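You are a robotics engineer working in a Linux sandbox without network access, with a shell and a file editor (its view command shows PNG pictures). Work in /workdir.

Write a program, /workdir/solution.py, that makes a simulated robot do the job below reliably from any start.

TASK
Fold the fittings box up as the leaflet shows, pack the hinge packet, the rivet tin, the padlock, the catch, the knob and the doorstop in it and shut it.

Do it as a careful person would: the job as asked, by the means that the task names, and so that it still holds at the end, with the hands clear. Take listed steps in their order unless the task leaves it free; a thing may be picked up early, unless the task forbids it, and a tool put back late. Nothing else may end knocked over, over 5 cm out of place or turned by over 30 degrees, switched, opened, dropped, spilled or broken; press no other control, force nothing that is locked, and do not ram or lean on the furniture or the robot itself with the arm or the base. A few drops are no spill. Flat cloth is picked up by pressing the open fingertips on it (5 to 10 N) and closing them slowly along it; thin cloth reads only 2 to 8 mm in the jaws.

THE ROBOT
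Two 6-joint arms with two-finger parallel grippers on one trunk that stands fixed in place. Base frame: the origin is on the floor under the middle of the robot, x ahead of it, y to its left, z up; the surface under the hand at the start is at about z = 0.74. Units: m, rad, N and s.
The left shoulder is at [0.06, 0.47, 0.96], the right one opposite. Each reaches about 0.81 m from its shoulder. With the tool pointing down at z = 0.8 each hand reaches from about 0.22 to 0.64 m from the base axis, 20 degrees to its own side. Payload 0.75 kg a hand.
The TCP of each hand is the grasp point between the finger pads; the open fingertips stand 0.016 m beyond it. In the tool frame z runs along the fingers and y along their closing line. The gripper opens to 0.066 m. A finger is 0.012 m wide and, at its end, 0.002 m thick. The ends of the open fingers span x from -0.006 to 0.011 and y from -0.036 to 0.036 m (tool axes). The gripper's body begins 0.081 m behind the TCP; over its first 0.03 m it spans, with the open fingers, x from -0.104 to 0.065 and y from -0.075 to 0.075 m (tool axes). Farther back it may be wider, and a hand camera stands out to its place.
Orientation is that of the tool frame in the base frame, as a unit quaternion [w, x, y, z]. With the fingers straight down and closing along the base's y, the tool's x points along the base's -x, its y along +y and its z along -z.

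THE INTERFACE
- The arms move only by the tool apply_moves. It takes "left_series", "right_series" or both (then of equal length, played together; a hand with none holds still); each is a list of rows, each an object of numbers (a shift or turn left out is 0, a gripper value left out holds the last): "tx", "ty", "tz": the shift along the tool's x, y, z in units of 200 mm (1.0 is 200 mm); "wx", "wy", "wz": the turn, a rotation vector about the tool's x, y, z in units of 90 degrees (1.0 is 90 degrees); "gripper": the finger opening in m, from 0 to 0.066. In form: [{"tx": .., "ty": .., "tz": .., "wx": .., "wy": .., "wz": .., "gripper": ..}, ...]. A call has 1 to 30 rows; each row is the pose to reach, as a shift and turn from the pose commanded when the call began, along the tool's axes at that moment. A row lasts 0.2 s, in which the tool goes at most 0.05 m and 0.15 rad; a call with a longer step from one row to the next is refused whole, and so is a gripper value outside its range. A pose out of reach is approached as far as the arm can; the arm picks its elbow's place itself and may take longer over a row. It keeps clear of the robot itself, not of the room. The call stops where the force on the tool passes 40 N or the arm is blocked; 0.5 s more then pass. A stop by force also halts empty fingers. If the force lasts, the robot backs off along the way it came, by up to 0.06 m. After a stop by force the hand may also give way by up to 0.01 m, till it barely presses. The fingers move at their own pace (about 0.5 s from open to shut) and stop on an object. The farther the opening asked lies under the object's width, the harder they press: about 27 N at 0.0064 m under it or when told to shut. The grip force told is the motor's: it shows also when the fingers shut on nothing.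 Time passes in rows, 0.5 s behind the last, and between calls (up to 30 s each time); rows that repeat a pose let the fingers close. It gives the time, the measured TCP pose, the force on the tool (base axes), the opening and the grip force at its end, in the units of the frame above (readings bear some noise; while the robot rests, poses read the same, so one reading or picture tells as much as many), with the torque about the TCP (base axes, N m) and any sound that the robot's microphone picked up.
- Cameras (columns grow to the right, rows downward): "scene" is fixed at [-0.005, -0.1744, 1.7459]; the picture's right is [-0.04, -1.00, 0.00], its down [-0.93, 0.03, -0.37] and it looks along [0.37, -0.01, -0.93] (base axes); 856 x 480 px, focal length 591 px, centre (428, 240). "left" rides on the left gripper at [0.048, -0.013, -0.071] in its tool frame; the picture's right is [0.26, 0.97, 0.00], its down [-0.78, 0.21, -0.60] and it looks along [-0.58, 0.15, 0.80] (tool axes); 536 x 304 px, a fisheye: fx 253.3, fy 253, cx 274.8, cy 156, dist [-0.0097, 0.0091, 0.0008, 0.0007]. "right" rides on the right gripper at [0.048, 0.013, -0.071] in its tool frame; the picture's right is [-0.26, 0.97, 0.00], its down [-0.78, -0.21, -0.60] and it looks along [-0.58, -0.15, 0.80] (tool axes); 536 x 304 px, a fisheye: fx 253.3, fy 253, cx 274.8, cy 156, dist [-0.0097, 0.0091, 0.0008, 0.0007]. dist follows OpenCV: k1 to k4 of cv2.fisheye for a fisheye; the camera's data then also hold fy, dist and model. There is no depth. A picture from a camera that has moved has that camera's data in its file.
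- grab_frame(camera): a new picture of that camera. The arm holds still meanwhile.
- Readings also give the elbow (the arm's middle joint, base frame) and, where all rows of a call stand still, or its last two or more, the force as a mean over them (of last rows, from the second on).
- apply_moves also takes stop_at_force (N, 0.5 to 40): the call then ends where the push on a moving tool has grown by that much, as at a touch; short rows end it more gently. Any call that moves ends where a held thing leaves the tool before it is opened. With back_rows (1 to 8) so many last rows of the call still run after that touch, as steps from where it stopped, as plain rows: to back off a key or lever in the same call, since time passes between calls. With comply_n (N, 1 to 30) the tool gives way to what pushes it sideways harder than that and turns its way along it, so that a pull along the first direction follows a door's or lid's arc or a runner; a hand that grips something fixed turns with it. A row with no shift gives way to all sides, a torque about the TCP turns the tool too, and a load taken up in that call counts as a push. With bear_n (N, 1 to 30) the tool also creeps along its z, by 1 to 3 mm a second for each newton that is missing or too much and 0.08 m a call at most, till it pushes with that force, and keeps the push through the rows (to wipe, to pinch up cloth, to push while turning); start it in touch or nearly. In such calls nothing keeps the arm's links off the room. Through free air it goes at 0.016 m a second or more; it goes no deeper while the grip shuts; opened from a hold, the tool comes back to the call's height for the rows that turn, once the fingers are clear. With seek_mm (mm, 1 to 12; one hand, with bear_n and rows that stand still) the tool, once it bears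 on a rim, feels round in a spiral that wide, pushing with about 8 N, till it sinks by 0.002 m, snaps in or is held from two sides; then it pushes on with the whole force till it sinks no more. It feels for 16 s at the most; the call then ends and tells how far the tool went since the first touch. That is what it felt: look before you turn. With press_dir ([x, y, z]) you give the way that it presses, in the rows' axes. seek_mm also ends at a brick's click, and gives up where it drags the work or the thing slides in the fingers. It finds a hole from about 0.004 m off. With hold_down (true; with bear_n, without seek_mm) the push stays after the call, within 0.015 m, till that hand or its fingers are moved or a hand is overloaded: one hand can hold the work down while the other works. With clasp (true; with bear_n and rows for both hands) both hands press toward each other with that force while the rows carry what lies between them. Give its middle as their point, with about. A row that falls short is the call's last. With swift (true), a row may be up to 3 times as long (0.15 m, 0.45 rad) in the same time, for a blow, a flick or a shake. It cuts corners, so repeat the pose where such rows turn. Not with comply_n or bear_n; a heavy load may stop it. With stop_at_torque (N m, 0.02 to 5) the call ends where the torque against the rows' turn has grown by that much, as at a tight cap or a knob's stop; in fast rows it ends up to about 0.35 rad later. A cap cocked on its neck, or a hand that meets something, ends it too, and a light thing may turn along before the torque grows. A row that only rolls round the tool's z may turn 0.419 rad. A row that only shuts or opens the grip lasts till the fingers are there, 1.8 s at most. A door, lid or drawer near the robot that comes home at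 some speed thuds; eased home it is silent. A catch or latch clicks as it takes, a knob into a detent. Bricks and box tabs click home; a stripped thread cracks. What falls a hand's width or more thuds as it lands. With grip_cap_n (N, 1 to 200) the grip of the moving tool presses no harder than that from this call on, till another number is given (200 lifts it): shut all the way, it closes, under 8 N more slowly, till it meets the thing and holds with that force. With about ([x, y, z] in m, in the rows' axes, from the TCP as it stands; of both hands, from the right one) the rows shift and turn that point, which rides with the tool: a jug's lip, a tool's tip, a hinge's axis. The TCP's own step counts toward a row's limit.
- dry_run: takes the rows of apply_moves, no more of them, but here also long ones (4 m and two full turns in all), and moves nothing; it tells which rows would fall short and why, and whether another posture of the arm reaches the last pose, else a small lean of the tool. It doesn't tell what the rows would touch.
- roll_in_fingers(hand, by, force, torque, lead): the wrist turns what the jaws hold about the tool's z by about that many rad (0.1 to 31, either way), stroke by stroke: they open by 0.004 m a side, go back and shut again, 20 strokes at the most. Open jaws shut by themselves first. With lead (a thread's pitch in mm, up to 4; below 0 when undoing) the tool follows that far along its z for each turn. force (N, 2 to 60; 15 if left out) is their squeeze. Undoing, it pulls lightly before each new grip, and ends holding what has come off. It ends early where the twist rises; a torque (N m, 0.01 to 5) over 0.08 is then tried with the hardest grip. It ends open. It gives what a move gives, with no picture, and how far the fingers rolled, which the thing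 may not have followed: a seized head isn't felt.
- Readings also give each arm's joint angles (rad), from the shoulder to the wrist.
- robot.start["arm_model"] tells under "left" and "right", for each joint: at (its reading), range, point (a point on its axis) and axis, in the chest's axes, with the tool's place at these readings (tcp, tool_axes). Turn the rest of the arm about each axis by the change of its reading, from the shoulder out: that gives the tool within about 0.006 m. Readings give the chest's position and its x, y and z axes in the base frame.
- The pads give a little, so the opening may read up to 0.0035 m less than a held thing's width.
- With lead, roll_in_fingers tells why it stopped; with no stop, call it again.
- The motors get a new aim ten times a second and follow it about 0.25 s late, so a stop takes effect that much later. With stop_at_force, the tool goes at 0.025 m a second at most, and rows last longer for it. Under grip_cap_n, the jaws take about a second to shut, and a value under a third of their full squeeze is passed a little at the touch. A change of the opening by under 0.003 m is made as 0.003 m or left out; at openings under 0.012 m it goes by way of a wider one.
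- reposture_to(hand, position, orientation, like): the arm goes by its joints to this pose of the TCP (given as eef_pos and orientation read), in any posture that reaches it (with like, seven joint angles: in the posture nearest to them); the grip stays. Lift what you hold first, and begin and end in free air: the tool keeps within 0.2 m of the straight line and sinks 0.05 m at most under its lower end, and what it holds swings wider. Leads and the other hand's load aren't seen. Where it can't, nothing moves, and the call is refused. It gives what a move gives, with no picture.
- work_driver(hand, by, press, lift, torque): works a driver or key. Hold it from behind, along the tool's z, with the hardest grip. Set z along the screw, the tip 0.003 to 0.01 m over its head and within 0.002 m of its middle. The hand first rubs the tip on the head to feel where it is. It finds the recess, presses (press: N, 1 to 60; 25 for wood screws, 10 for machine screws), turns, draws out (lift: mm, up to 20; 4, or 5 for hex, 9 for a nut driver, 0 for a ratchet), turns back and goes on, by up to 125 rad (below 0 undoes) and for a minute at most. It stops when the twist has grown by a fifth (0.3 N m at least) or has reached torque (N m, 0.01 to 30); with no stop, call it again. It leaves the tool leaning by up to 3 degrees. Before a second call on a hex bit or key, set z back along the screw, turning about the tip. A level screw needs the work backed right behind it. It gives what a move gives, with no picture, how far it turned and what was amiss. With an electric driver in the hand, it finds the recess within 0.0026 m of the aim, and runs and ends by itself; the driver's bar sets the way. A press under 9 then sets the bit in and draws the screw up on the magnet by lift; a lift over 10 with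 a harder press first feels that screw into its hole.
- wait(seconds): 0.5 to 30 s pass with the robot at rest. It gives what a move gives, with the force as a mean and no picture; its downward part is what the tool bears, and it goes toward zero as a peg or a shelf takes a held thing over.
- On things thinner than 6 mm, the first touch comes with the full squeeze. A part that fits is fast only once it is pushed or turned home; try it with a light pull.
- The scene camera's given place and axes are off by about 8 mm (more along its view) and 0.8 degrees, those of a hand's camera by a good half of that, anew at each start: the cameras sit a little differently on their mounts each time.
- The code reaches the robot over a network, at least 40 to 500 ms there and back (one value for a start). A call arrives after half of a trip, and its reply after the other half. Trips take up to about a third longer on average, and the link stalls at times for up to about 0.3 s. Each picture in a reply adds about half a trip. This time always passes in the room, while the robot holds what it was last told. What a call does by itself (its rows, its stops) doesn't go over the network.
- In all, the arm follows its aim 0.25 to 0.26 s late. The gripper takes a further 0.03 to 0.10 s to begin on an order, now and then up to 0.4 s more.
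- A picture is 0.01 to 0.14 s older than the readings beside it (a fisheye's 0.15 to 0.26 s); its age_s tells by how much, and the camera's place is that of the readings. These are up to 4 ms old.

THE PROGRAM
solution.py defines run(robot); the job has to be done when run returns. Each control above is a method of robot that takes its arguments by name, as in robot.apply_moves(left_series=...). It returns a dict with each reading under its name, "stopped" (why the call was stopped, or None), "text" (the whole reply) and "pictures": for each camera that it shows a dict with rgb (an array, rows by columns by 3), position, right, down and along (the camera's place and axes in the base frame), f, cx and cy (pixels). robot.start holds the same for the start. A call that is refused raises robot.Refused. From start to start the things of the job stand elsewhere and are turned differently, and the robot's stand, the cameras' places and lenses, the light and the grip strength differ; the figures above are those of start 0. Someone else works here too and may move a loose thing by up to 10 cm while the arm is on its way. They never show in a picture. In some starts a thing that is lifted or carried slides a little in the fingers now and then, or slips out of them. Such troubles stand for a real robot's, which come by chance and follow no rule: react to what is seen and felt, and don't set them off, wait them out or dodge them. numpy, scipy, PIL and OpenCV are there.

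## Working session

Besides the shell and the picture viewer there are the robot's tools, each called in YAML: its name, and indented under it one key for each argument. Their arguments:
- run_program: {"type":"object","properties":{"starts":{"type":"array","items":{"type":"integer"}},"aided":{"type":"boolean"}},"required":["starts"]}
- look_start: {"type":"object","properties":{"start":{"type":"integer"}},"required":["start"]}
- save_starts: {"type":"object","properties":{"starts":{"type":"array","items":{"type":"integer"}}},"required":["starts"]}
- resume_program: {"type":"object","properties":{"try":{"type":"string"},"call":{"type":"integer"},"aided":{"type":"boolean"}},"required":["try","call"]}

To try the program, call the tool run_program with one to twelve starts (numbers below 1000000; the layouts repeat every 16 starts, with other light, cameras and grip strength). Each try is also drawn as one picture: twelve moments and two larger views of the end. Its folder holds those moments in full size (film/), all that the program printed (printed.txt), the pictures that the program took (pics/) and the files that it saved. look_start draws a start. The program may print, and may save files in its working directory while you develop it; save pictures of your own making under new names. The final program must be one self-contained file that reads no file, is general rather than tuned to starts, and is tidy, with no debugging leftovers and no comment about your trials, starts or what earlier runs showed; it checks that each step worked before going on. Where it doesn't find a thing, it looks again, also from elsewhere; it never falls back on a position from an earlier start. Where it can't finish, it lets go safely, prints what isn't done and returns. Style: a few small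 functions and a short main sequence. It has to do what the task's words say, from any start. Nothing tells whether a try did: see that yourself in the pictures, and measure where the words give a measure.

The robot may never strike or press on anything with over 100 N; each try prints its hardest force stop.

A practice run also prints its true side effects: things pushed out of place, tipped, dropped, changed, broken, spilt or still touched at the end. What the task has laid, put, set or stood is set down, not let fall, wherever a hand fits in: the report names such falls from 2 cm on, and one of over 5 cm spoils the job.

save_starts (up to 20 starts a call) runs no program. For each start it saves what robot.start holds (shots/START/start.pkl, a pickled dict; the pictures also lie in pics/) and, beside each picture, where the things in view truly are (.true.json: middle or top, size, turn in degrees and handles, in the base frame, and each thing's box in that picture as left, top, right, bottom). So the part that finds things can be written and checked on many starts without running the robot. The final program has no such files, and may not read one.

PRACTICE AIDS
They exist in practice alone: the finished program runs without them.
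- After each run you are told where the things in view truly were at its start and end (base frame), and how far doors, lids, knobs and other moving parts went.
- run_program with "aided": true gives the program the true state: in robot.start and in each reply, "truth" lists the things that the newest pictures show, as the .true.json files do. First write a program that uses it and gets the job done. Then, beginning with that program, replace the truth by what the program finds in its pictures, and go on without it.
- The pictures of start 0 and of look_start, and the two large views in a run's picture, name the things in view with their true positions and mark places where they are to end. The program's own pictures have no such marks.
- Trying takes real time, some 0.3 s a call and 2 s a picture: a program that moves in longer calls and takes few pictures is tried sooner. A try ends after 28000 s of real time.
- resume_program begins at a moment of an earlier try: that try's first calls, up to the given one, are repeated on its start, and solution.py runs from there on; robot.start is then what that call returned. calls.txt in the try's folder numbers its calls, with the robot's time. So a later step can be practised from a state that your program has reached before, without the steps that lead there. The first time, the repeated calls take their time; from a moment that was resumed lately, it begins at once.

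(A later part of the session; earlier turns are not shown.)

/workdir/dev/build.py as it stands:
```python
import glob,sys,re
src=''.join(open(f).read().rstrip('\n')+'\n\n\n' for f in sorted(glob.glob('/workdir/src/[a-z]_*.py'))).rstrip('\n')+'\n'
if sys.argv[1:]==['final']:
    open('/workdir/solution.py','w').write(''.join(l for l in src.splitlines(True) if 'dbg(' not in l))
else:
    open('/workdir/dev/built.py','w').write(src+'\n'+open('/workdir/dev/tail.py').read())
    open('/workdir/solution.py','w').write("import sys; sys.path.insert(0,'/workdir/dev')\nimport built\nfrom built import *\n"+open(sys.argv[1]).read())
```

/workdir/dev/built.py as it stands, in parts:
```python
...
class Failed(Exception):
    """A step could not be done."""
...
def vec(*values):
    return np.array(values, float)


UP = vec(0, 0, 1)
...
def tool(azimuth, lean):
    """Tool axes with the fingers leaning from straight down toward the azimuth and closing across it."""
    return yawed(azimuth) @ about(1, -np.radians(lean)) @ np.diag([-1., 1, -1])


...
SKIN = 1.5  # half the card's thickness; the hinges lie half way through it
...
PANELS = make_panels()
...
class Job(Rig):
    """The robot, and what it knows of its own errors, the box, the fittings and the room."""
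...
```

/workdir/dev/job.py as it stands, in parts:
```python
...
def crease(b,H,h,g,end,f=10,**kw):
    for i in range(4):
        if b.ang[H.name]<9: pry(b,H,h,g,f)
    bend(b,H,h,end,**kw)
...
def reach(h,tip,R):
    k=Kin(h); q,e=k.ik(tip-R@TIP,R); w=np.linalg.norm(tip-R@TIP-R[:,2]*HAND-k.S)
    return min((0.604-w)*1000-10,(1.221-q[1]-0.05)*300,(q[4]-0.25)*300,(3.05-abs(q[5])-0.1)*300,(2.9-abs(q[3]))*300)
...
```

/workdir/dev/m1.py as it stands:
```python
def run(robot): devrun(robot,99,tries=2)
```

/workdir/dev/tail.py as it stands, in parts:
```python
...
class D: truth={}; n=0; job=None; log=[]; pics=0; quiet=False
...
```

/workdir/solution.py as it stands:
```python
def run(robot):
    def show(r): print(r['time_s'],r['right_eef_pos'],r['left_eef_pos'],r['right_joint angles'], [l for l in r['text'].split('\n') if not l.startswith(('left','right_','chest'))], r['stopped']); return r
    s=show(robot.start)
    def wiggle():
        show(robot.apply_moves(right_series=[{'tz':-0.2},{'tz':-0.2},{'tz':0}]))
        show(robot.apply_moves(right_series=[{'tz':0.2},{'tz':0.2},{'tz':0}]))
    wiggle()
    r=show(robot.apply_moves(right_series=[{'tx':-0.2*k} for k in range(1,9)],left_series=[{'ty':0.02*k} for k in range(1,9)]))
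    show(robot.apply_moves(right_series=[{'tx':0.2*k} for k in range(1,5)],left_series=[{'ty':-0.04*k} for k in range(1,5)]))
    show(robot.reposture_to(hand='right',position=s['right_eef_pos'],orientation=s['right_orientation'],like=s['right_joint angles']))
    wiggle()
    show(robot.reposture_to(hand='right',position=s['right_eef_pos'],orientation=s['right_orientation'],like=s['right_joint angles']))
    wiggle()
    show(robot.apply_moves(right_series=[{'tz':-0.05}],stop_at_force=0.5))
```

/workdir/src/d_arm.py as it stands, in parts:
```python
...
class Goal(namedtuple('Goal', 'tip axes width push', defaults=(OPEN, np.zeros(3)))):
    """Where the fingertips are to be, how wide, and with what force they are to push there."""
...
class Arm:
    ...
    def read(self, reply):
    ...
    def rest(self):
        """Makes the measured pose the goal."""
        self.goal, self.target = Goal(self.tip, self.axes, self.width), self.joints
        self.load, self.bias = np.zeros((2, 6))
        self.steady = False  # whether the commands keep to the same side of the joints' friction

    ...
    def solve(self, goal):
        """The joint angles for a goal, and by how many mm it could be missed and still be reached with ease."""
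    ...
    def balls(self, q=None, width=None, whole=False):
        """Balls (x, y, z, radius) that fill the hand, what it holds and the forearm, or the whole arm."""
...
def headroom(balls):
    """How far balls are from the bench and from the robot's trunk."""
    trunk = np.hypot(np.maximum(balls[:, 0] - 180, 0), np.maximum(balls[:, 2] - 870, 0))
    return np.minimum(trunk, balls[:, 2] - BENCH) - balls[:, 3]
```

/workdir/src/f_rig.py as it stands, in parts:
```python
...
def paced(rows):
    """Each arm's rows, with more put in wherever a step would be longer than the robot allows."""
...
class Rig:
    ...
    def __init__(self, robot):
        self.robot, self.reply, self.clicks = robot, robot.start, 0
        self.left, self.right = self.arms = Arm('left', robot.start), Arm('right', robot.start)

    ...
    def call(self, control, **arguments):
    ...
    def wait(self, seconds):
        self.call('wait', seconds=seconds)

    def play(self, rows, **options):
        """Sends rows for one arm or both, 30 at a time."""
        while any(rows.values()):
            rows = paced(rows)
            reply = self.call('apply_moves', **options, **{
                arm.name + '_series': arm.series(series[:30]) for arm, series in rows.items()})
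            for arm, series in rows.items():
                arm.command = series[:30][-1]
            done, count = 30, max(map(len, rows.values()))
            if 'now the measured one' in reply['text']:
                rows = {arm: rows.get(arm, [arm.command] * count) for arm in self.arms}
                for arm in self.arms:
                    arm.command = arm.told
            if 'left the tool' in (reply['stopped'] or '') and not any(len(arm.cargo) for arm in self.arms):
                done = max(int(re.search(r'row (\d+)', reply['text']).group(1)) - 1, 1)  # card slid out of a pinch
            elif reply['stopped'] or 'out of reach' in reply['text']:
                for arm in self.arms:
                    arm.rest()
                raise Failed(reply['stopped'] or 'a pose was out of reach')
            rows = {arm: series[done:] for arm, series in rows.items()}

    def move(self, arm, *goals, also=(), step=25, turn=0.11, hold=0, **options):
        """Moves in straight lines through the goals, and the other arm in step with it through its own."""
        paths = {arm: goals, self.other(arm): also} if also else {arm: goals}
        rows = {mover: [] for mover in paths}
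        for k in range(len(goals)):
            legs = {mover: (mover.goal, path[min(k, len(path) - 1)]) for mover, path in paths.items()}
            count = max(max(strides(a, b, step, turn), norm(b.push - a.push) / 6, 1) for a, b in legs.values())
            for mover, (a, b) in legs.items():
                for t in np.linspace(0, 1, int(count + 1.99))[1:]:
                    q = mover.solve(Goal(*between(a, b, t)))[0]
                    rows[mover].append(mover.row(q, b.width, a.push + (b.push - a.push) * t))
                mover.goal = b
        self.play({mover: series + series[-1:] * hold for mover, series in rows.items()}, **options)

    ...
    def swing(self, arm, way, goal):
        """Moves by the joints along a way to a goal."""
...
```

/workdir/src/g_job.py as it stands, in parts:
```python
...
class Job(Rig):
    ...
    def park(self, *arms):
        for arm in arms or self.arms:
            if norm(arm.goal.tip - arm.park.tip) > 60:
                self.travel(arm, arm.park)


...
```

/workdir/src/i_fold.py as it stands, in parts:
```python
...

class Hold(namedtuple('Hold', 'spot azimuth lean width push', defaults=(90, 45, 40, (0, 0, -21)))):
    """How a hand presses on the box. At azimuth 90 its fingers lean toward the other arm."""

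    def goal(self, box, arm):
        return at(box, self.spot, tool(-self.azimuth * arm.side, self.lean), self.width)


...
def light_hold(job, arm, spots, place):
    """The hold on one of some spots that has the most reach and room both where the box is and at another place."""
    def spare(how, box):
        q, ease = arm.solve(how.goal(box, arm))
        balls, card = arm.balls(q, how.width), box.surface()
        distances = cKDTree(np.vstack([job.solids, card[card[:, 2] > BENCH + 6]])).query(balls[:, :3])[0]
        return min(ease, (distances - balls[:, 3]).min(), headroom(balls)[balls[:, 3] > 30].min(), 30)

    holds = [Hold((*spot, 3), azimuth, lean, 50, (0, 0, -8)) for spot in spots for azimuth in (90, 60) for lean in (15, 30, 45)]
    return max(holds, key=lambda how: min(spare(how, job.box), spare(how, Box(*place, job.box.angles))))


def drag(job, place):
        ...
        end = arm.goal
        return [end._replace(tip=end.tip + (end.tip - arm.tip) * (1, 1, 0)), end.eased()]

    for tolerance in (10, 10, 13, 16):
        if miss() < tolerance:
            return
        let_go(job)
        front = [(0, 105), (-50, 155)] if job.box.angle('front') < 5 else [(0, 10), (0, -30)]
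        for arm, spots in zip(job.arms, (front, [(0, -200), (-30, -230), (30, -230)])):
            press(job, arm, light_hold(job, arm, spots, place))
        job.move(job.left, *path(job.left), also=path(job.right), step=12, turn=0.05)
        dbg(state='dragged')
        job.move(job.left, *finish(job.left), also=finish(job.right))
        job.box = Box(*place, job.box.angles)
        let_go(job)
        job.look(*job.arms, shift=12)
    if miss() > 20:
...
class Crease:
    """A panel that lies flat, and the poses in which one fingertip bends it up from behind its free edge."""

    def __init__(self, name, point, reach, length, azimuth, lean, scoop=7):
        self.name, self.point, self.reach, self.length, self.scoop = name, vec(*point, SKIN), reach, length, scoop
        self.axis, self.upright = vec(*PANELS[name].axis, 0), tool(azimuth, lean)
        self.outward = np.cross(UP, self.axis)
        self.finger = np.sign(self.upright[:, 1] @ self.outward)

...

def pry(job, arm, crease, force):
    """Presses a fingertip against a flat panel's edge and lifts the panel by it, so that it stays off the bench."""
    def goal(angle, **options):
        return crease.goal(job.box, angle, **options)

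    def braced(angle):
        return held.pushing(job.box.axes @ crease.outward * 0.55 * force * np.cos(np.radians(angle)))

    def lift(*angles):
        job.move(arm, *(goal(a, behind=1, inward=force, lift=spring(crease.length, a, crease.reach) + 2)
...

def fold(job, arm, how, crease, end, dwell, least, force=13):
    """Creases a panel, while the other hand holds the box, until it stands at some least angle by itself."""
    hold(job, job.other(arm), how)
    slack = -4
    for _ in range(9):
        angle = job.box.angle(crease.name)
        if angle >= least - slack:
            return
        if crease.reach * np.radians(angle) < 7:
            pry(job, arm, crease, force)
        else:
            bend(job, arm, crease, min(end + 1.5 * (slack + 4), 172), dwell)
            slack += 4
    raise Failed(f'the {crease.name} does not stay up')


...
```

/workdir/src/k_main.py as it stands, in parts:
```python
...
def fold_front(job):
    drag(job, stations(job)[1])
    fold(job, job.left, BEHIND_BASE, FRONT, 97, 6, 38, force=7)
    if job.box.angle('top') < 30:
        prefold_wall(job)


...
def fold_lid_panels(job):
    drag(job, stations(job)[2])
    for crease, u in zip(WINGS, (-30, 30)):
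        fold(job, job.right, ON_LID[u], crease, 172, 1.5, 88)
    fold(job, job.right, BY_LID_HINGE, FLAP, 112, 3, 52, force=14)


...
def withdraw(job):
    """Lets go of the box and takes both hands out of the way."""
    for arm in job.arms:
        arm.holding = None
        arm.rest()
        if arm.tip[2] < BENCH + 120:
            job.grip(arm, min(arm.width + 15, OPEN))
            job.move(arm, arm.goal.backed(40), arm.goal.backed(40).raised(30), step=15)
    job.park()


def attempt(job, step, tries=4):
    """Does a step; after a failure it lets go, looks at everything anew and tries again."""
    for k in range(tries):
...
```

```bash
cd /workdir && cat runs/077_start0/printed.txt
```

```text
0.0 [0.4195, -0.3434, 0.9974] [0.2874, -0.0061, 0.9864] [0.339, 0.101, 0.0, 1.655, 0.002, 1.403, 0.335] ['time_s: 0.0'] None
1.2 [0.4208, -0.3424, 1.0018] [0.2871, -0.0056, 0.9866] [0.339, 0.099, 0.0, 1.642, 0.002, 1.41, 0.337] ['time_s: 1.2', "right joints allow a turn about the tool's z of: [2.618, -3.316]"] None
2.5 [0.4177, -0.3435, 0.9903] [0.2872, -0.0056, 0.9868] [0.339, 0.112, 0.0, 1.665, 0.003, 1.4, 0.337] ['time_s: 2.5', "right joints allow a turn about the tool's z of: [2.618, -3.316]"] None
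4.5 [0.6, -0.3407, 0.9978] [0.286, 0.0122, 0.9787] [0.234, 0.937, 0.0, 0.265, 0.003, 1.946, 0.234] ['time_s: 4.5', 'right hand out of reach, approached as far as the arm can: row 5 (row 5: the arm is stretched; short by 0.021 m and 0.0 rad)', "right joints allow a turn about the tool's z of: [2.793, -3.142]"] None
6.3 [0.4423, -0.3439, 0.9938] [0.2893, -0.0158, 0.9868] [0.318, 0.178, 0.0, 1.564, 0.003, 1.426, 0.314] ['time_s: 6.3', "right joints allow a turn about the tool's z of: [2.618, -3.316]"] None
7.3 [0.4205, -0.3433, 0.9878] [0.2894, -0.0161, 0.9867] [0.337, 0.131, 0.0, 1.649, 0.003, 1.41, 0.335] ['time_s: 7.3'] None
8.6 [0.42, -0.342, 0.9952] [0.2893, -0.0163, 0.9868] [0.34, 0.113, 0.0, 1.646, 0.003, 1.41, 0.339] ['time_s: 8.6', "right joints allow a turn about the tool's z of: [2.618, -3.316]"] None
9.9 [0.4142, -0.344, 0.9828] [0.2893, -0.0164, 0.9868] [0.34, 0.12, 0.0, 1.681, 0.003, 1.398, 0.339] ['time_s: 9.9', "right joints allow a turn about the tool's z of: [2.618, -3.316]"] None
10.8 [0.4161, -0.3433, 0.9868] [0.2893, -0.0165, 0.9869] [0.34, 0.12, 0.0, 1.667, 0.003, 1.403, 0.339] ['time_s: 10.8'] None
12.1 [0.4195, -0.344, 0.9968] [0.2892, -0.0165, 0.9869] [0.335, 0.11, 0.0, 1.646, 0.003, 1.417, 0.333] ['time_s: 12.1', "right joints allow a turn about the tool's z of: [2.618, -3.316]"] None
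13.4 [0.4148, -0.3442, 0.9804] [0.2892, -0.0166, 0.9869] [0.339, 0.124, 0.0, 1.684, 0.003, 1.391, 0.339] ['time_s: 13.4', "right joints allow a turn about the tool's z of: [2.618, -3.316]"] None
14.5 [0.4167, -0.3436, 0.984] [0.289, -0.0168, 0.9867] [0.34, 0.12, 0.0, 1.676, 0.002, 1.391, 0.339] ['time_s: 14.5', "right joints allow a turn about the tool's z of: [2.618, -3.316]", "stopped in row 1 (right hand): the force on the tool changed by as much as was asked; the commanded pose now lies on the row's line, as far along as the tool got"] stopped in row 1 (right hand): the force on the tool changed by as much as was asked; the commanded pose now lies on the row's line, as far along as the tool got
```

```bash
cd /workdir && sed -n 1,70p dev/ctl.py | cut -c1-220; cat dev/fric.py | cut -c1-200
```

```text
from kin import *
import pickle,re
TIP=np.array([0.0035,0,0.0175])
FRIC=np.array([3,14,8,4,4,4])*1e-3
STIFF=np.array([73,230,250,15,37,12.])
def A(*v): return np.array(v,float)
BODY=np.array([(0,41,-15,14),(0,-41,-15,14),(0,45,-50,26),(0,-45,-50,26),(0,-55,-95,26),(0,-20,-95,28),(0,20,-95,28),(0,55,-95,26),(-78,0,-100,34),(-45,0,-105,28),(50,0,-80,24),(0,0,-135,38),(0,0,-170,35)])/1000
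def balls(a,q):
    p,R,_,P=a.kin.fk(q,True); c=BODY[:,:3].copy(); c[:4,1]-=np.sign(c[:4,1])*(0.033-a.width/2)
    return np.vstack([np.c_[c@R.T+p,BODY[:,3]],[np.r_[P[3]+(P[2]-P[3])*t,0.04] for t in(0,0.2,0.4,0.6)]])
def gap(a,b): return (np.linalg.norm(a[:,None,:3]-b[None,:,:3],axis=2)-a[:,None,3]-b[None,:,3]).min()
class Arm:
    def __init__(s,name,start):
        s.name=name; s.kin=Kin(name); s.off=np.zeros(6)
        s.read(start); s.cmd=(s.p.copy(),s.R.copy()); s.qd=s.q.copy(); s.qc=s.q.copy(); s.dir=np.zeros(6); s.bias=np.zeros(6); s.grip=s.width
        s.aim=(s.tip,s.R); s.push=np.zeros(3); s.load=np.zeros(6)
    def read(s,r):
        s.qr=np.array(r[s.name+'_joint angles'])[J]; s.pr=np.array(r[s.name+'_eef_pos']); s.Rr=q2R(r[s.name+'_orientation'])
        s.q=s.qr+s.off; s.p,s.R=s.kin.fk(s.q); s.p=s.p+s.pr-s.kin.fk(s.qr)[0]
        s.width=r[s.name+'_grip_width']; s.tip=s.p+s.R@TIP; s.F=np.array(r[s.name+'_wrist_force'])
    def sync(s):
        s.cmd=(s.pr.copy(),s.Rr.copy()); s.qd=s.q.copy(); s.aim=(s.tip,s.R); s.push=np.zeros(3); s.load=np.zeros(6)
    def sag(s,q):
        p,R,Jm,P=s.kin.fk(q,True)
        return -Jm[2]*A(0,0.034,0.021,0,0,0)
    def step(s,tip,R,F=None):
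        q,e=s.kin.ik(tip-R@TIP,R,s.qd)
        if e>1e-3: print('IK FAIL',s.name,np.round(tip,3),round(e,4),np.round(q,2))
        return s.stepq(q,F)
    def stepq(s,q,F=None):
        if F is not None: s.push=F
        p,R,Jm,_=s.kin.fk(q,True); load=Jm.T@np.r_[s.push,np.cross(R@TIP,s.push)]/STIFF
        s.dir=np.clip(s.dir+(q-s.qd+load-s.load)/0.003,-1,1); s.qd=q; s.load=load
        s.qc=q-s.off-s.sag(q)+FRIC*s.dir+s.bias+load
        return s.kin.fk(s.qc)
class Bot:
    def __init__(s,robot):
        s.r=robot; s.last=robot.start; s.log=[]; s.truth={}; s.n=-1
        s.arm={h:Arm(h,robot.start) for h in('left','right')}; s.L=s.arm['left']; s.R=s.arm['right']; s.take(robot.start,'start')
    def loadcal(s):
        CAL=pickle.load(open('/workdir/dev/cal.pkl','rb')); key=np.round(s.r.start['left_eef_pos'],4).tolist()
        import glob,os
        n=int(os.getcwd().split('start')[-1]) if 'start' in os.getcwd() else None
        for run in glob.glob('/workdir/runs/010_*'):
            if np.allclose(pickle.load(open(run+'/log.pkl','rb'))[1][0]['left']['p'],key,atol=3e-4): n=int(run.split('start')[-1])
        print('calibration of start',n)
        for h,a in s.arm.items():
            c=CAL[n,h]; a.off=c['off']; a.pc=c['pc']; a.Rc=c['Rc']; a.read(s.last); a.qd=a.q.copy(); a.aim=(a.tip,a.R)
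    def ckpt(s,name,**extra):
        pickle.dump((s.arm,s.n,s.truth,extra),open(f'ck_{name}.pkl','wb')); print(f'CKPT {name} call {s.n}')
    def restore(s,run,name):
        import glob
        s.arm,s.n,tr,extra=pickle.load(open(glob.glob(f'/workdir/runs/{run}*')[0]+f'/ck_{name}.pkl','rb')); s.L=s.arm['left']; s.R=s.arm['right']
        s.truth={**tr,**s.truth}; return extra
    def take(s,r,tag):
        s.n+=1
        if 'time_s' in r:
            s.last=r
            for a in s.arm.values(): a.read(r)
        for t in r.get('truth',[]): s.truth[t['name'].replace('fittings box ','')]=t
        s.log.append(dict(tag=tag,t=s.last['time_s'],truth=dict(s.truth),**{h:dict(q=a.q,qd=a.qd,qc=a.qc,dir=a.dir,p=a.p,R=a.R,F=a.F,M=s.last[h+'_moment'],w=a.width) for h,a in s.arm.items()}))
        for l in r['text'].split('\n'):
            if not l.startswith(('left_','right_','chest','time_s','left joints','right joints','taken')): print('   !!',l[:300])
        return r
    def rep(s,h,tip,R,like=None):
        a=s.arm[h]; tip=np.array(tip,float); R0=R; q,e=a.kin.ik(tip-R@TIP,R); p,R=a.kin.fk(q-a.off)
        if like is None: like=q-a.off
        kw={} if like is None else dict(like=[float(x) for x in np.insert(like,2,0)])
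        s.take(s.r.reposture_to(hand=h,position=list(map(float,p)),orientation=R2q(R),**kw),'rep')
        a.cmd=(p,R); a.qd=a.q.copy(); a.aim=(tip,R0); a.bias=np.zeros(6); a.dir=np.zeros(6)
import sys,glob,pickle; sys.path.insert(0,'/workdir/dev')
from kin import *
def A(*v): return np.array(v,float)
def grav(k,q):
    p,R,Jm,P=k.fk(q,True)
    ax=Jm[3:].T; masses=[(0.8,(P[0]+P[2])/2,2),(0.7,(P[2]+P[3])/2,4),(0.9,P[3]+R[:,2]*0.09-R[:,0]*0.01,6)]
    tau=np.zeros(6)
    for m,c,n in masses:
        for j in range(n): tau[j]+=ax[j]@np.cross(c-P[j],A(0,0,-9.81*m))
    return tau
for run in('010_start3','010_start12','010_start25'):
    am,log=pickle.load(open(f'/workdir/runs/{run}/log.pkl','rb'))
    for h in('left','right'):
        k=Kin(h); E=[];G=[];Dr=[];V=[]
        for l0,l in zip(log[4:],log[5:]):
            if l['tag']!='move': continue
            d=l[h]
            if d['p'][2]<0.765 or np.abs(d['qd']-l0[h]['qd']).max()<0.05: continue
            E.append(d['qc']-d['q']); G.append(grav(k,d['q'])); Dr.append(d['dir']); V.append(d['qd']-l0[h]['qd'])
        E,G,Dr,V=map(np.array,(E,G,Dr,V)); o=''
        for j in range(6):
            m=np.abs(V[:,j])>0.03
            X=np.c_[Dr[m,j],G[m,j]] if j in(1,2,3,4) else Dr[m,j:j+1]; c=np.linalg.lstsq(X,E[m,j],rcond=None)[0]
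            o+=f' | {np.round(c*1000,1)} r{1000*np.std(X@c-E[m,j]):.1f}'
        print(run[4:],h,len(E),o)
        if run=='010_start25' and h=='left': print(np.round(np.c_[E*1000,V*10,G[:,1:3]],1))
```

```bash
cd /workdir && cat > dev/m5.py <<'E'
def run(robot):
    job=Job(robot); D.job=job; D.aided=False
    def tour(tag):
        for arm in job.arms:
            E=[]
            for p,az,lean in(((400,200,860),-60,10),((400,200,820),-60,10),((400,60,800),-90,30),((400,60,860),-90,30),((300,400,860),0,0),((520,300,820),-30,20),((520,300,880),-30,20)):
                g=Goal(vec(p[0],p[1]*arm.side,p[2]),tool(az*arm.side,lean))
                job.swing(arm,[arm.target,arm.target,arm.solve(g)[0]],g); job.wait(0.5)
                E.append(np.r_[arm.tip-g.tip,1000*(arm.joints-arm.target)])
            job.swing(arm,[arm.target,arm.target,arm.solve(arm.park)[0]],arm.park)
            E=np.array(E); print(tag,arm.name,'mean',E.mean(0),'sd',E.std(0))
    for arm in job.arms: job.swing(arm,[arm.target,arm.target,arm.solve(arm.park)[0]],arm.park)
    tour('start')
    for arm in job.arms:
        x,y,z,w=Rotation.from_matrix(arm.command[1]).as_quat()
        job.call('reposture_to',hand=arm.name,position=list(arm.command[0]/1000),orientation=[w,x,y,z],like=job.reply[arm.name+'_joint angles'])
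    tour('rebased')
E
python3 dev/build.py dev/m5.py
```

```text
(no output)
```

run_program:
  starts: [0,5,11]
  aided: true

```text
start 0: the program ran to its end; ended at 124 s after 64 calls; force stops 0; side effects: none; picture: runs/078_start0/film.png
truly, at the start (base frame, m): fittings box middle [0.391, -0.166, 0.741], turned 159.0 degrees; hinge packet middle [0.306, -0.532, 0.75], turned 62.0 degrees; fittings box inside top [0.391, -0.168, 0.743], turned 159.0 degrees; rivet tin middle [0.555, -0.358, 0.75], turned -12.0 degrees; padlock middle [0.395, -0.462, 0.748], turned -167.0 degrees; catch middle [0.298, 0.192, 0.748], turned 112.0 degrees; knob middle [0.391, 0.18, 0.752], turned -83.0 degrees; doorstop middle [0.576, 0.173, 0.751], turned 49.0 degrees; fittings box right front ear middle [0.313, -0.029, 0.741], turned to -0.0 degrees (shut 90.0, open 0.0); fittings box left lid wing middle [0.425, -0.39, 0.741], turned to 0.0 degrees (shut 90.0, open 0.0); fittings box left back ear middle [0.47, -0.302, 0.741], turned to 0.0 degrees (shut 90.0, open 0.0); fittings box right side middle [0.277, -0.123, 0.741], turned to 0.0 degrees (shut 90.0, open 0.0); fittings box lid middle [0.322, -0.348, 0.741], turned to -0.0 degrees (shut 90.0, open 0.0); fittings box back wall middle [0.356, -0.259, 0.741], turned to -0.0 degrees (shut 90.0, open 0.0); fittings box front wall middle [0.427, -0.073, 0.741], turned to -0.0 degrees (shut 90.0, open 0.0); fittings box wall top middle [0.437, -0.046, 0.741], turned to -0.0 degrees (shut 90.0, open 0.0)
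truly, at the end (base frame, m): fittings box middle [0.391, -0.166, 0.741], turned 159.0 degrees; hinge packet middle [0.306, -0.532, 0.75], turned 62.0 degrees; fittings box inside top [0.391, -0.168, 0.743], turned 159.0 degrees; rivet tin middle [0.555, -0.358, 0.75], turned -12.0 degrees; padlock middle [0.395, -0.462, 0.748], turned -167.0 degrees; catch middle [0.298, 0.192, 0.748], turned 112.0 degrees; knob middle [0.391, 0.18, 0.752], turned -83.0 degrees; doorstop middle [0.576, 0.173, 0.751], turned 49.0 degrees; water tube middle [0.363, 0.635, 0.783], turned -90.0 degrees; electrode cap middle [0.351, 0.545, 0.752], turned -90.0 degrees; fittings box lid flap middle [0.29, -0.432, 0.741], turned to 0.0 degrees (shut 90.0, open 0.0); flat hinge middle [0.331, 0.835, 0.759], turned -90.0 degrees; fittings box left lid wing middle [0.425, -0.39, 0.741], turned to 0.0 degrees (shut 90.0, open 0.0); blue hose tail middle [0.363, 0.325, 0.773], turned -90.0 degrees; fittings box lid middle [0.322, -0.348, 0.741], turned to -0.0 degrees (shut 90.0, open 0.0); red hose tail middle [0.439, 0.325, 0.773], turned -90.0 degrees
truly, parts that move: fittings box right front ear turns from 90 (shut) to 0 (open) degrees: -0 at the start, -0 to -0 on the way, -0 at the end; fittings box left lid wing turns from 90 (shut) to 0 (open) degrees: 0 at the start, 0 to 0 on the way, 0 at the end; fittings box left back ear turns from 90 (shut) to 0 (open) degrees: 0 at the start, 0 to 0 on the way, 0 at the end; fittings box right side turns from 90 (shut) to 0 (open) degrees: 0 at the start, 0 to 0 on the way, 0 at the end; fittings box lid turns from 90 (shut) to 0 (open) degrees: -0 at the start, -0 to -0 on the way, -0 at the end; fittings box back wall turns from 90 (shut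) to 0 (open) degrees: -0 at the start, -0 to -0 on the way, -0 at the end; fittings box front wall turns from 90 (shut) to 0 (open) degrees: -0 at the start, -0 to -0 on the way, -0 at the end; fittings box wall top turns from 90 (shut) to 0 (open) degrees: -0 at the start, -0 to -0 on the way, -0 at the end
start left mean [  1.4  -4.1   5.5  -0.9  -7.1  -5.2  20.9  -2.9 -14.9] sd [0.9 1.7 2.5 5.5 4.  8.  5.9 8.  6. ]
start right mean [ 3.   1.2  5.8  0.1 -7.4 -8.5 -5.5 -0.1  1.1] sd [2.  1.6 1.5 4.4 4.1 7.3 6.9 3.7 5.2]
rebased left mean [-1.  -0.8 -1.   3.4  4.2 -2.8 -4.8  0.9  5.1] sd [1.1 1.  2.8 3.  6.1 5.5 5.4 6.4 7. ]
rebased right mean [-1.6  0.  -1.3  1.7  1.2  2.5  0.  -0.9 -0.3] sd [1.5 1.3 1.9 0.8 6.8 6.5 3.8 5.8 3.5]

start 5: the program ran to its end; ended at 116 s after 64 calls; force stops 0; side effects: none; picture: runs/078_start5/film.png
truly, at the start (base frame, m): fittings box middle [0.464, -0.002, 0.741], turned -176.0 degrees; hinge packet middle [0.381, -0.353, 0.75], turned -104.0 degrees; fittings box inside top [0.465, -0.004, 0.743], turned -176.0 degrees; rivet tin middle [0.305, -0.367, 0.75], turned -108.0 degrees; padlock middle [0.607, -0.329, 0.748], turned 4.0 degrees; catch middle [0.686, 0.251, 0.748], turned 113.0 degrees; knob middle [0.532, 0.274, 0.752], turned -39.0 degrees; doorstop middle [0.324, 0.209, 0.751], turned 148.0 degrees; water tube middle [0.363, 0.735, 0.783], turned -90.0 degrees; electrode cap middle [0.351, 0.645, 0.752], turned -90.0 degrees; flat hinge middle [0.331, 0.935, 0.759], turned -90.0 degrees; fittings box right lid wing middle [0.367, -0.207, 0.741], turned to 0.0 degrees (shut 90.0, open 0.0); fittings box right back ear middle [0.349, -0.11, 0.741], turned to 0.0 degrees (shut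 90.0, open 0.0); fittings box right side middle [0.343, -0.011, 0.741], turned to 0.0 degrees (shut 90.0, open 0.0); fittings box lid middle [0.478, -0.196, 0.741], turned to 0.0 degrees (shut 90.0, open 0.0); fittings box back wall middle [0.471, -0.102, 0.741], turned to -0.0 degrees (shut 90.0, open 0.0)
truly, at the end (base frame, m): fittings box middle [0.464, -0.002, 0.741], turned -176.0 degrees; hinge packet middle [0.381, -0.353, 0.75], turned -104.0 degrees; fittings box inside top [0.465, -0.004, 0.743], turned -176.0 degrees; rivet tin middle [0.305, -0.367, 0.75], turned -108.0 degrees; padlock middle [0.607, -0.329, 0.748], turned 4.0 degrees; catch middle [0.686, 0.251, 0.748], turned 113.0 degrees; knob middle [0.532, 0.274, 0.752], turned -39.0 degrees; doorstop middle [0.324, 0.209, 0.751], turned 148.0 degrees; water tube middle [0.363, 0.735, 0.783], turned -90.0 degrees; electrode cap middle [0.351, 0.645, 0.752], turned -90.0 degrees; blue hose tail middle [0.363, 0.425, 0.773], turned -90.0 degrees; red hose tail middle [0.439, 0.425, 0.773], turned -90.0 degrees; die spring middle [0.326, -0.882, 0.762], turned -90.0 degrees; die spring middle [0.406, -0.882, 0.762], turned -90.0 degrees; flat hinge middle [0.331, 0.935, 0.759], turned -90.0 degrees; tabbed flap middle [0.201, 0.935, 0.764], turned -90.0 degrees
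truly, parts that move: fittings box right lid wing turns from 90 (shut) to 0 (open) degrees: 0 at the start, 0 to 0 on the way, 0 at the end; fittings box right back ear turns from 90 (shut) to 0 (open) degrees: 0 at the start, 0 to 0 on the way, 0 at the end; fittings box right side turns from 90 (shut) to 0 (open) degrees: 0 at the start, 0 to 0 on the way, 0 at the end; fittings box lid turns from 90 (shut) to 0 (open) degrees: 0 at the start, 0 to 0 on the way, 0 at the end; fittings box back wall turns from 90 (shut) to 0 (open) degrees: -0 at the start, -0 to -0 on the way, -0 at the end; fittings box inner wall turns from 90 (shut) to 0 (open) degrees: -0 at the start, -0 to -0 on the way, -0 at the end; fittings box wall top turns from 90 (shut) to 0 (open) degrees: -0 at the start, -0 to -0 on the way, -0 at the end; fittings box front wall turns from 90 (shut) to 0 (open) degrees: -0 at the start, -0 to -0 on the way, -0 at the end
start left mean [  2.6   2.2   1.1   2.   -0.8  -5.1 -27.8  -0.7  14.1] sd [1.1 1.  2.2 2.9 4.2 4.3 4.3 5.7 4. ]
start right mean [  2.2   3.5   6.6   0.7  -7.7 -11.2   6.3   4.   -3.3] sd [1.1 0.6 1.4 1.3 3.5 4.2 8.  4.5 4.8]
rebased left mean [-1.1 -0.7 -0.6  3.   1.9 -1.7 -2.4  2.1  2.4] sd [1.1 1.7 1.1 5.4 3.2 2.2 3.4 2.4 6.9]
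rebased right mean [-1.3  0.3 -1.5  2.5  2.9  0.5 -0.4 -0.1 -0. ] sd [1.  0.8 1.2 1.3 2.8 3.9 1.6 3.5 2.4]

start 11: the program ran to its end; ended at 123 s after 64 calls; force stops 0; side effects: none; picture: runs/078_start11/film.png
truly, at the start (base frame, m): fittings box middle [0.389, -0.011, 0.741], turned 161.0 degrees; hinge packet middle [0.503, -0.385, 0.75], turned -13.0 degrees; fittings box inside top [0.389, -0.013, 0.743], turned 161.0 degrees; rivet tin middle [0.529, -0.194, 0.75], turned -176.0 degrees; padlock middle [0.6, -0.273, 0.748], turned 173.0 degrees; catch middle [0.41, 0.324, 0.748], turned -66.0 degrees; knob middle [0.413, 0.231, 0.752], turned -27.0 degrees; doorstop middle [0.582, 0.169, 0.751], turned 58.0 degrees; fittings box lid middle [0.325, -0.195, 0.741], turned to -0.0 degrees (shut 90.0, open 0.0); fittings box back wall middle [0.356, -0.106, 0.741], turned to -0.0 degrees (shut 90.0, open 0.0); fittings box left lid wing middle [0.429, -0.234, 0.741], turned to 0.0 degrees (shut 90.0, open 0.0); fittings box left back ear middle [0.472, -0.145, 0.741], turned to 0.0 degrees (shut 90.0, open 0.0); fittings box lid flap middle [0.295, -0.28, 0.741], turned to 0.0 degrees (shut 90.0, open 0.0); fittings box right lid wing middle [0.219, -0.161, 0.741], turned to 0.0 degrees (shut 90.0, open 0.0); fittings box left side middle [0.504, -0.052, 0.741], turned to 0.0 degrees (shut 90.0, open 0.0); fittings box right back ear middle [0.241, -0.065, 0.741], turned to 0.0 degrees (shut 90.0, open 0.0)
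truly, at the end (base frame, m): fittings box middle [0.389, -0.011, 0.741], turned 161.0 degrees; hinge packet middle [0.503, -0.385, 0.75], turned -13.0 degrees; fittings box inside top [0.389, -0.013, 0.743], turned 161.0 degrees; rivet tin middle [0.529, -0.194, 0.75], turned -176.0 degrees; padlock middle [0.6, -0.273, 0.748], turned 173.0 degrees; catch middle [0.41, 0.324, 0.748], turned -66.0 degrees; knob middle [0.413, 0.231, 0.752], turned -27.0 degrees; doorstop middle [0.582, 0.169, 0.751], turned 58.0 degrees; electrode cap middle [0.351, 0.695, 0.752], turned -90.0 degrees; water tube middle [0.363, 0.785, 0.783], turned -90.0 degrees; blue hose tail middle [0.363, 0.475, 0.773], turned -90.0 degrees; red hose tail middle [0.439, 0.475, 0.773], turned -90.0 degrees; die spring middle [0.326, -0.832, 0.762], turned -90.0 degrees; die spring middle [0.406, -0.832, 0.762], turned -90.0 degrees; leaflet middle [0.69, 0.63, 0.873], turned -90.0 degrees; fittings box lid flap middle [0.295, -0.28, 0.741], turned to 0.0 degrees (shut 90.0, open 0.0)
truly, parts that move: fittings box lid turns from 90 (shut) to 0 (open) degrees: -0 at the start, -0 to -0 on the way, -0 at the end; fittings box back wall turns from 90 (shut) to 0 (open) degrees: -0 at the start, -0 to -0 on the way, -0 at the end; fittings box left lid wing turns from 90 (shut) to 0 (open) degrees: 0 at the start, 0 to 0 on the way, 0 at the end; fittings box left back ear turns from 90 (shut) to 0 (open) degrees: 0 at the start, 0 to 0 on the way, 0 at the end; fittings box lid flap turns from 90 (shut) to 0 (open) degrees: 0 at the start, 0 to 0 on the way, 0 at the end; fittings box right lid wing turns from 90 (shut) to 0 (open) degrees: 0 at the start, 0 to 0 on the way, 0 at the end; fittings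 box left side turns from 90 (shut) to 0 (open) degrees: 0 at the start, 0 to 0 on the way, 0 at the end; fittings box right back ear turns from 90 (shut) to 0 (open) degrees: 0 at the start, 0 to 0 on the way, 0 at the end
start left mean [ 1.  -4.5  5.9  2.4 -7.8 -7.5 14.   0.  -7. ] sd [1.1 1.4 1.8 3.4 4.4 8.2 7.5 4.9 7.4]
start right mean [  1.    3.2   7.1   3.4 -12.1  -6.1   1.7   2.3   1.6] sd [2.5 1.3 1.6 3.8 5.8 8.2 7.7 3.3 7. ]
rebased left mean [-0.8 -0.9 -0.2  3.1  1.3 -2.8 -0.8  2.6 -0.2] sd [1.7 1.1 1.4 2.7 5.4 5.7 5.7 3.5 5.9]
rebased right mean [-2.1 -0.7 -1.3  2.   0.   3.8 -3.  -0.3  1.3] sd [1.5 0.6 1.5 2.1 7.2 7.3 3.1 6.1 4.6]
```

```bash
cd /workdir && cat runs/078*/printed.txt
```

```text
start left mean [  1.4  -4.1   5.5  -0.9  -7.1  -5.2  20.9  -2.9 -14.9] sd [0.9 1.7 2.5 5.5 4.  8.  5.9 8.  6. ]
start right mean [ 3.   1.2  5.8  0.1 -7.4 -8.5 -5.5 -0.1  1.1] sd [2.  1.6 1.5 4.4 4.1 7.3 6.9 3.7 5.2]
rebased left mean [-1.  -0.8 -1.   3.4  4.2 -2.8 -4.8  0.9  5.1] sd [1.1 1.  2.8 3.  6.1 5.5 5.4 6.4 7. ]
rebased right mean [-1.6  0.  -1.3  1.7  1.2  2.5  0.  -0.9 -0.3] sd [1.5 1.3 1.9 0.8 6.8 6.5 3.8 5.8 3.5]
start left mean [ 1.  -4.5  5.9  2.4 -7.8 -7.5 14.   0.  -7. ] sd [1.1 1.4 1.8 3.4 4.4 8.2 7.5 4.9 7.4]
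start right mean [  1.    3.2   7.1   3.4 -12.1  -6.1   1.7   2.3   1.6] sd [2.5 1.3 1.6 3.8 5.8 8.2 7.7 3.3 7. ]
rebased left mean [-0.8 -0.9 -0.2  3.1  1.3 -2.8 -0.8  2.6 -0.2] sd [1.7 1.1 1.4 2.7 5.4 5.7 5.7 3.5 5.9]
rebased right mean [-2.1 -0.7 -1.3  2.   0.   3.8 -3.  -0.3  1.3] sd [1.5 0.6 1.5 2.1 7.2 7.3 3.1 6.1 4.6]
start left mean [  2.6   2.2   1.1   2.   -0.8  -5.1 -27.8  -0.7  14.1] sd [1.1 1.  2.2 2.9 4.2 4.3 4.3 5.7 4. ]
start right mean [  2.2   3.5   6.6   0.7  -7.7 -11.2   6.3   4.   -3.3] sd [1.1 0.6 1.4 1.3 3.5 4.2 8.  4.5 4.8]
rebased left mean [-1.1 -0.7 -0.6  3.   1.9 -1.7 -2.4  2.1  2.4] sd [1.1 1.7 1.1 5.4 3.2 2.2 3.4 2.4 6.9]
rebased right mean [-1.3  0.3 -1.5  2.5  2.9  0.5 -0.4 -0.1 -0. ] sd [1.  0.8 1.2 1.3 2.8 3.9 1.6 3.5 2.4]
```

```bash
cd /workdir && python3 - <<'E'
p='src/f_rig.py'; s=open(p).read()
a=s.index("    def play(");b=s.index("    def move(")
s=s[:a]+'''    def anchor(self, arm):
        """Sends the last command as an absolute pose, since the rows only ever tell the way on from it."""
        x, y, z, w = Rotation.from_matrix(arm.command[1]).as_quat().tolist()
        self.call('reposture_to', hand=arm.name, position=(arm.command[0] / 1000).tolist(), orientation=[w, x, y, z],
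                  like=self.reply[arm.name + '_joint angles'])

    def play(self, rows, **options):
        """Sends rows for one arm or both, 30 at a time."""
        while any(rows.values()):
            rows = paced(rows)
            reply = self.call('apply_moves', **options, **{
                arm.name + '_series': arm.series(series[:30]) for arm, series in rows.items()})
            ended = re.search(r'(?:stopped in|out of reach.*?) row (\\d+)', reply['text'])
            done, count = int(ended.group(1)) if ended else 30, max(map(len, rows.values()))
            for arm, series in rows.items():
                arm.command = series[:done][-1]
            if 'now the measured one' in reply['text']:
                rows = {arm: rows.get(arm, [arm.command] * count) for arm in self.arms}
                for arm in self.arms:
                    arm.command = arm.told
            if 'left the tool' in (reply['stopped'] or '') and not any(len(arm.cargo) for arm in self.arms):
                done = max(done - 1, 1)  # it was only card that slid out of a pinch
            elif reply['stopped'] or ended:
                for arm in self.arms:
                    arm.rest()
                raise Failed(reply['stopped'] or 'a pose was out of reach')
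            rows = {arm: series[done:] for arm, series in rows.items()}

'''+s[b:]
open(p,'w').write(s)
p='src/g_job.py'; s=open(p).read()
s=s.replace('''    job.park()
    view = job.view()
''','''    job.park()
    for arm in job.arms:
        job.anchor(arm)
    view = job.view()
''')
open(p,'w').write(s)
p='src/i_fold.py'; s=open(p).read()
s=s.replace("(0, 0, -21)))):","(0, 0, -19)))):")
s=s.replace("for azimuth in (90, 60) for lean in (15, 30, 45)]","for azimuth in (90, 60, 120) for lean in (15, 30, 45)]")
s=s.replace("[(0, -200), (-30, -230), (30, -230)]","[(0, -200), (-30, -230), (30, -230), (50, -165)]")
s=s.replace("headroom(balls)[balls[:, 3] > 30].min(), 30)","headroom(balls)[balls[:, 3] > 30].min() - 20, 30)")
s=s.replace('''    def __init__(self, name, point, reach, length, azimuth, lean, scoop=7):
        self.name, self.point, self.reach, self.length, self.scoop = name, vec(*point, SKIN), reach, length, scoop
        self.axis, self.upright = vec(*PANELS[name].axis, 0), tool(azimuth, lean)
        self.outward = np.cross(UP, self.axis)
''','''    def __init__(self, name, point, reach, length, azimuth, lean, force, scoop=7):
        self.name, self.point, self.reach, self.length = name, vec(*point, SKIN), reach, length
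        self.axis, self.upright = vec(*PANELS[name].axis, 0), tool(azimuth, lean)
        self.outward, self.force, self.scoop = np.cross(UP, self.axis), force, scoop
''')
a=s.index("SIDES = ");b=s.index("def pry(")
s=s[:a]+'''SIDES = Crease('far side', (96.4, 15), 51.4, 141, -90, 30, 10), Crease('near side', (-96.4, 15), 51.4, 141, -90, 12, 12)
WINGS = Crease('far wing', (92.3, -205), 43.2, 126, 90, 30, 10), Crease('near wing', (-92.3, -205), 43.2, 126, 90, 12, 12)
FRONT = Crease('front', (0, 74.1), 105.9, 195, 0, 8, 6.5, 18)
FLAP = Crease('flap', (0, -263.3), 42.8, 175, 0, 8, 13)


'''+s[b:]
s=s.replace("def fold(job, arm, how, crease, end, dwell, least, force=13):","def fold(job, arm, how, crease, end, dwell, least):")
s=s.replace('''    for _ in range(9):
        angle = job.box.angle(crease.name)''','''    for tries in range(9):
        angle = job.box.angle(crease.name)''')
s=s.replace("pry(job, arm, crease, force)\n        else","pry(job, arm, crease, crease.force * (1 + 0.1 * (tries % 3)))\n        else")
open(p,'w').write(s)
p='src/k_main.py'; s=open(p).read()
s=s.replace(", force=7)",")").replace(", force=14)",")")
open(p,'w').write(s)
E
grep -h "left the tool" runs/*/log.txt runs/*/printed.txt | cut -c1-250 | sort | uniq | tail -4; python3 dev/build.py dev/m1.py
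```

```text
   !! 348 stopped in row 1 (left hand): the held thing left the tool; the commanded pose is now the measured one
   !! 360 stopped in row 3 (left hand): the held thing left the tool; the commanded pose is now the measured one
   !! stopped in row 2 (left hand): the held thing left the tool; the commanded pose is now the measured one
   !! stopped in row 3 (left hand): the held thing left the tool; the commanded pose is now the measured one
```

run_program:
  starts: [3,8]
  aided: true

```text
start 3: the program ran to its end; ended at 420 s after 212 calls; force stops 2, the hardest at 43 N; side effects: order box is still touched; picture: runs/079_start3/film.png
truly, at the start (base frame, m): fittings box middle [0.431, 0.046, 0.741], turned 175.0 degrees; hinge packet middle [0.342, -0.304, 0.75], turned -164.0 degrees; fittings box inside top [0.431, 0.045, 0.743], turned 175.0 degrees; rivet tin middle [0.45, -0.361, 0.75], turned 37.0 degrees; padlock middle [0.686, -0.288, 0.748], turned 63.0 degrees; catch middle [0.304, 0.286, 0.748], turned -53.0 degrees; knob middle [0.542, 0.375, 0.752], turned 35.0 degrees; doorstop middle [0.468, 0.294, 0.751], turned -63.0 degrees; fittings box right front ear middle [0.318, 0.157, 0.741], turned to -0.0 degrees (shut 90.0, open 0.0); fittings box inner wall middle [0.445, 0.203, 0.741], turned to -0.0 degrees (shut 90.0, open 0.0); fittings box wall top middle [0.442, 0.174, 0.741], turned to -0.0 degrees (shut 90.0, open 0.0); fittings box front wall middle [0.44, 0.146, 0.741], turned to -0.0 degrees (shut 90.0, open 0.0); fittings box right lid wing middle [0.302, -0.14, 0.741], turned to 0.0 degrees (shut 90.0, open 0.0); fittings box lid middle [0.413, -0.147, 0.741], turned to 0.0 degrees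 (shut 90.0, open 0.0); fittings box right back ear middle [0.3, -0.041, 0.741], turned to 0.0 degrees (shut 90.0, open 0.0); fittings box right side middle [0.309, 0.058, 0.741], turned to 0.0 degrees (shut 90.0, open 0.0)
truly, at the end (base frame, m): fittings box middle [0.413, 0.068, 0.741], turned -180.0 degrees; hinge packet middle [0.557, -0.324, 0.75], turned -178.0 degrees; fittings box inside top [0.413, 0.066, 0.743], turned -180.0 degrees; rivet tin middle [0.45, -0.361, 0.75], turned 37.0 degrees; padlock middle [0.686, -0.288, 0.748], turned 63.0 degrees; catch middle [0.334, 0.363, 0.748], turned -45.0 degrees; knob middle [0.542, 0.375, 0.752], turned 35.0 degrees; doorstop middle [0.458, 0.353, 0.751], turned -62.0 degrees; fittings box right side middle [0.291, 0.067, 0.746], turned to 9.3 degrees (shut 90.0, open 0.0); fittings box right front ear middle [0.291, 0.167, 0.746], turned to 0.2 degrees (shut 90.0, open 0.0); fittings box back wall middle [0.413, -0.032, 0.742], turned to 0.0 degrees (shut 90.0, open 0.0); fittings box left side middle [0.513, 0.068, 0.767], turned to 82.2 degrees (shut 90.0, open 0.0); fittings box front wall middle [0.412, 0.168, 0.742], turned to 0.1 degrees (shut 90.0, open 0.0); fittings box right back ear middle [0.291, -0.032, 0.746], turned to 0.1 degrees (shut 90.0, open 0.0); fittings box left back ear middle [0.513, -0.031, 0.767], turned to -0.7 degrees (shut 90.0, open 0.0); fittings box wall top middle [0.412, 0.197, 0.742], turned to 0.4 degrees (shut 90.0, open 0.0)
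truly, parts that move: fittings box right front ear turns from 90 (shut) to 0 (open) degrees: -0 at the start, -0 to 0.3 on the way, 0.2 at the end; fittings box inner wall turns from 90 (shut) to 0 (open) degrees: -0 at the start, -0 to -0 on the way, -0 at the end; fittings box wall top turns from 90 (shut) to 0 (open) degrees: -0 at the start, -0 to 0.4 on the way, 0.4 at the end; fittings box front wall turns from 90 (shut) to 0 (open) degrees: -0 at the start, -0 to 0.1 on the way, 0.1 at the end; fittings box right lid wing turns from 90 (shut) to 0 (open) degrees: 0 at the start, 0 to 0.5 on the way, 0.5 at the end; fittings box lid turns from 90 (shut) to 0 (open) degrees: 0 at the start, 0 to 0.1 on the way, -0 at the end; fittings box right back ear turns from 90 (shut) to 0 (open) degrees: 0 at the start, 0 to 0.1 on the way, 0.1 at the end; fittings box right side turns from 90 (shut) to 0 (open) degrees: 0 at the start, 0 to 28.3 on the way, 9.3 at the end
Trouble: stopped in row 3 (left hand): the force on the tool passed its limit at 40 N (the readings are from after the stop); the commanded pose is now the measured one
Trouble: stopped in row 1 (left hand): the force on the tool passed its limit at 43 N (the readings are from after the stop); the commanded pose is now the measured one
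stopped in step 2

start 8: the program ran to its end; ended at 712 s after 387 calls; force stops 1, the hardest at 47 N; side effects: order box is still touched; picture: runs/079_start8/film.png
truly, at the start (base frame, m): fittings box middle [0.349, -0.024, 0.741], turned 153.0 degrees; hinge packet middle [0.308, -0.38, 0.75], turned 151.0 degrees; fittings box inside top [0.349, -0.025, 0.743], turned 153.0 degrees; rivet tin middle [0.501, -0.356, 0.75], turned 149.0 degrees; padlock middle [0.422, -0.358, 0.748], turned 8.0 degrees; catch middle [0.25, 0.198, 0.748], turned 0.0 degrees; knob middle [0.633, 0.281, 0.752], turned -103.0 degrees; doorstop middle [0.295, 0.284, 0.751], turned 34.0 degrees; fittings box front wall middle [0.395, 0.065, 0.741], turned to -0.0 degrees (shut 90.0, open 0.0); fittings box wall top middle [0.408, 0.091, 0.741], turned to -0.0 degrees (shut 90.0, open 0.0); fittings box right front ear middle [0.286, 0.121, 0.741], turned to -0.0 degrees (shut 90.0, open 0.0); fittings box inner wall middle [0.421, 0.116, 0.741], turned to -0.0 degrees (shut 90.0, open 0.0); fittings box right side middle [0.241, 0.032, 0.741], turned to 0.0 degrees (shut 90.0, open 0.0); fittings box left front ear middle [0.504, 0.01, 0.741], turned to -0.0 degrees (shut 90.0, open 0.0); fittings box lid middle [0.261, -0.197, 0.741], turned to -0.0 degrees (shut 90.0, open 0.0); fittings box back wall middle [0.304, -0.113, 0.741], turned to -0.0 degrees (shut 90.0, open 0.0)
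truly, at the end (base frame, m): fittings box middle [0.395, 0.047, 0.741], turned -179.0 degrees; hinge packet middle [0.404, -0.435, 0.75], turned 136.0 degrees; fittings box inside top [0.395, 0.045, 0.743], turned -179.0 degrees; rivet tin middle [0.501, -0.356, 0.75], turned 149.0 degrees; catch middle [0.302, 0.452, 0.748], turned 137.0 degrees; knob middle [0.633, 0.281, 0.752], turned -103.0 degrees; doorstop middle [0.469, 0.35, 0.751], turned 38.0 degrees; fittings box wall top middle [0.394, 0.118, 0.793], turned to 83.9 degrees (shut 90.0, open 0.0); fittings box front wall middle [0.394, 0.121, 0.767], turned to 89.5 degrees (shut 90.0, open 0.0); fittings box inner wall middle [0.394, 0.114, 0.768], turned to 95.3 degrees (shut 90.0, open 0.0); fittings box back wall middle [0.397, -0.053, 0.742], turned to 0.1 degrees (shut 90.0, open 0.0); fittings box left front ear middle [0.462, 0.119, 0.768], turned to 89.6 degrees (shut 90.0, open 0.0); fittings box left back ear middle [0.497, -0.051, 0.767], turned to -5.4 degrees (shut 90.0, open 0.0); fittings box right back ear middle [0.294, -0.053, 0.767], turned to -12.2 degrees (shut 90.0, open 0.0); fittings box right side middle [0.299, 0.045, 0.767], turned to 89.5 degrees (shut 90.0, open 0.0); fittings box left side middle [0.492, 0.048, 0.767], turned to 89.0 degrees (shut 90.0, open 0.0)
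truly, parts that move: fittings box front wall turns from 90 (shut) to 0 (open) degrees: -0 at the start, -0.1 to 91 on the way, 89.5 at the end; fittings box wall top turns from 90 (shut) to 0 (open) degrees: -0 at the start, -0.2 to 97.5 on the way, 83.9 at the end; fittings box right front ear turns from 90 (shut) to 0 (open) degrees: -0 at the start, -28.2 to 138 on the way, 89.6 at the end; fittings box inner wall turns from 90 (shut) to 0 (open) degrees: -0 at the start, -0.1 to 109.7 on the way, 95.3 at the end; fittings box right side turns from 90 (shut) to 0 (open) degrees: 0 at the start, 0 to 146.9 on the way, 89.5 at the end; fittings box left front ear turns from 90 (shut) to 0 (open) degrees: -0 at the start, -18.4 to 134.5 on the way, 89.6 at the end; fittings box lid turns from 90 (shut) to 0 (open) degrees: -0 at the start, -0.4 to 0.1 on the way, -0.1 at the end; fittings box back wall turns from 90 (shut) to 0 (open) degrees: -0 at the start, -0.2 to 0.5 on the way, 0.1 at the end
Trouble: the tabs do not click
Trouble: stopped in row 3 (left hand): the force on the tool passed its limit at 47 N (the readings are from after the stop); the commanded pose is now the measured one
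stopped in step 5
```

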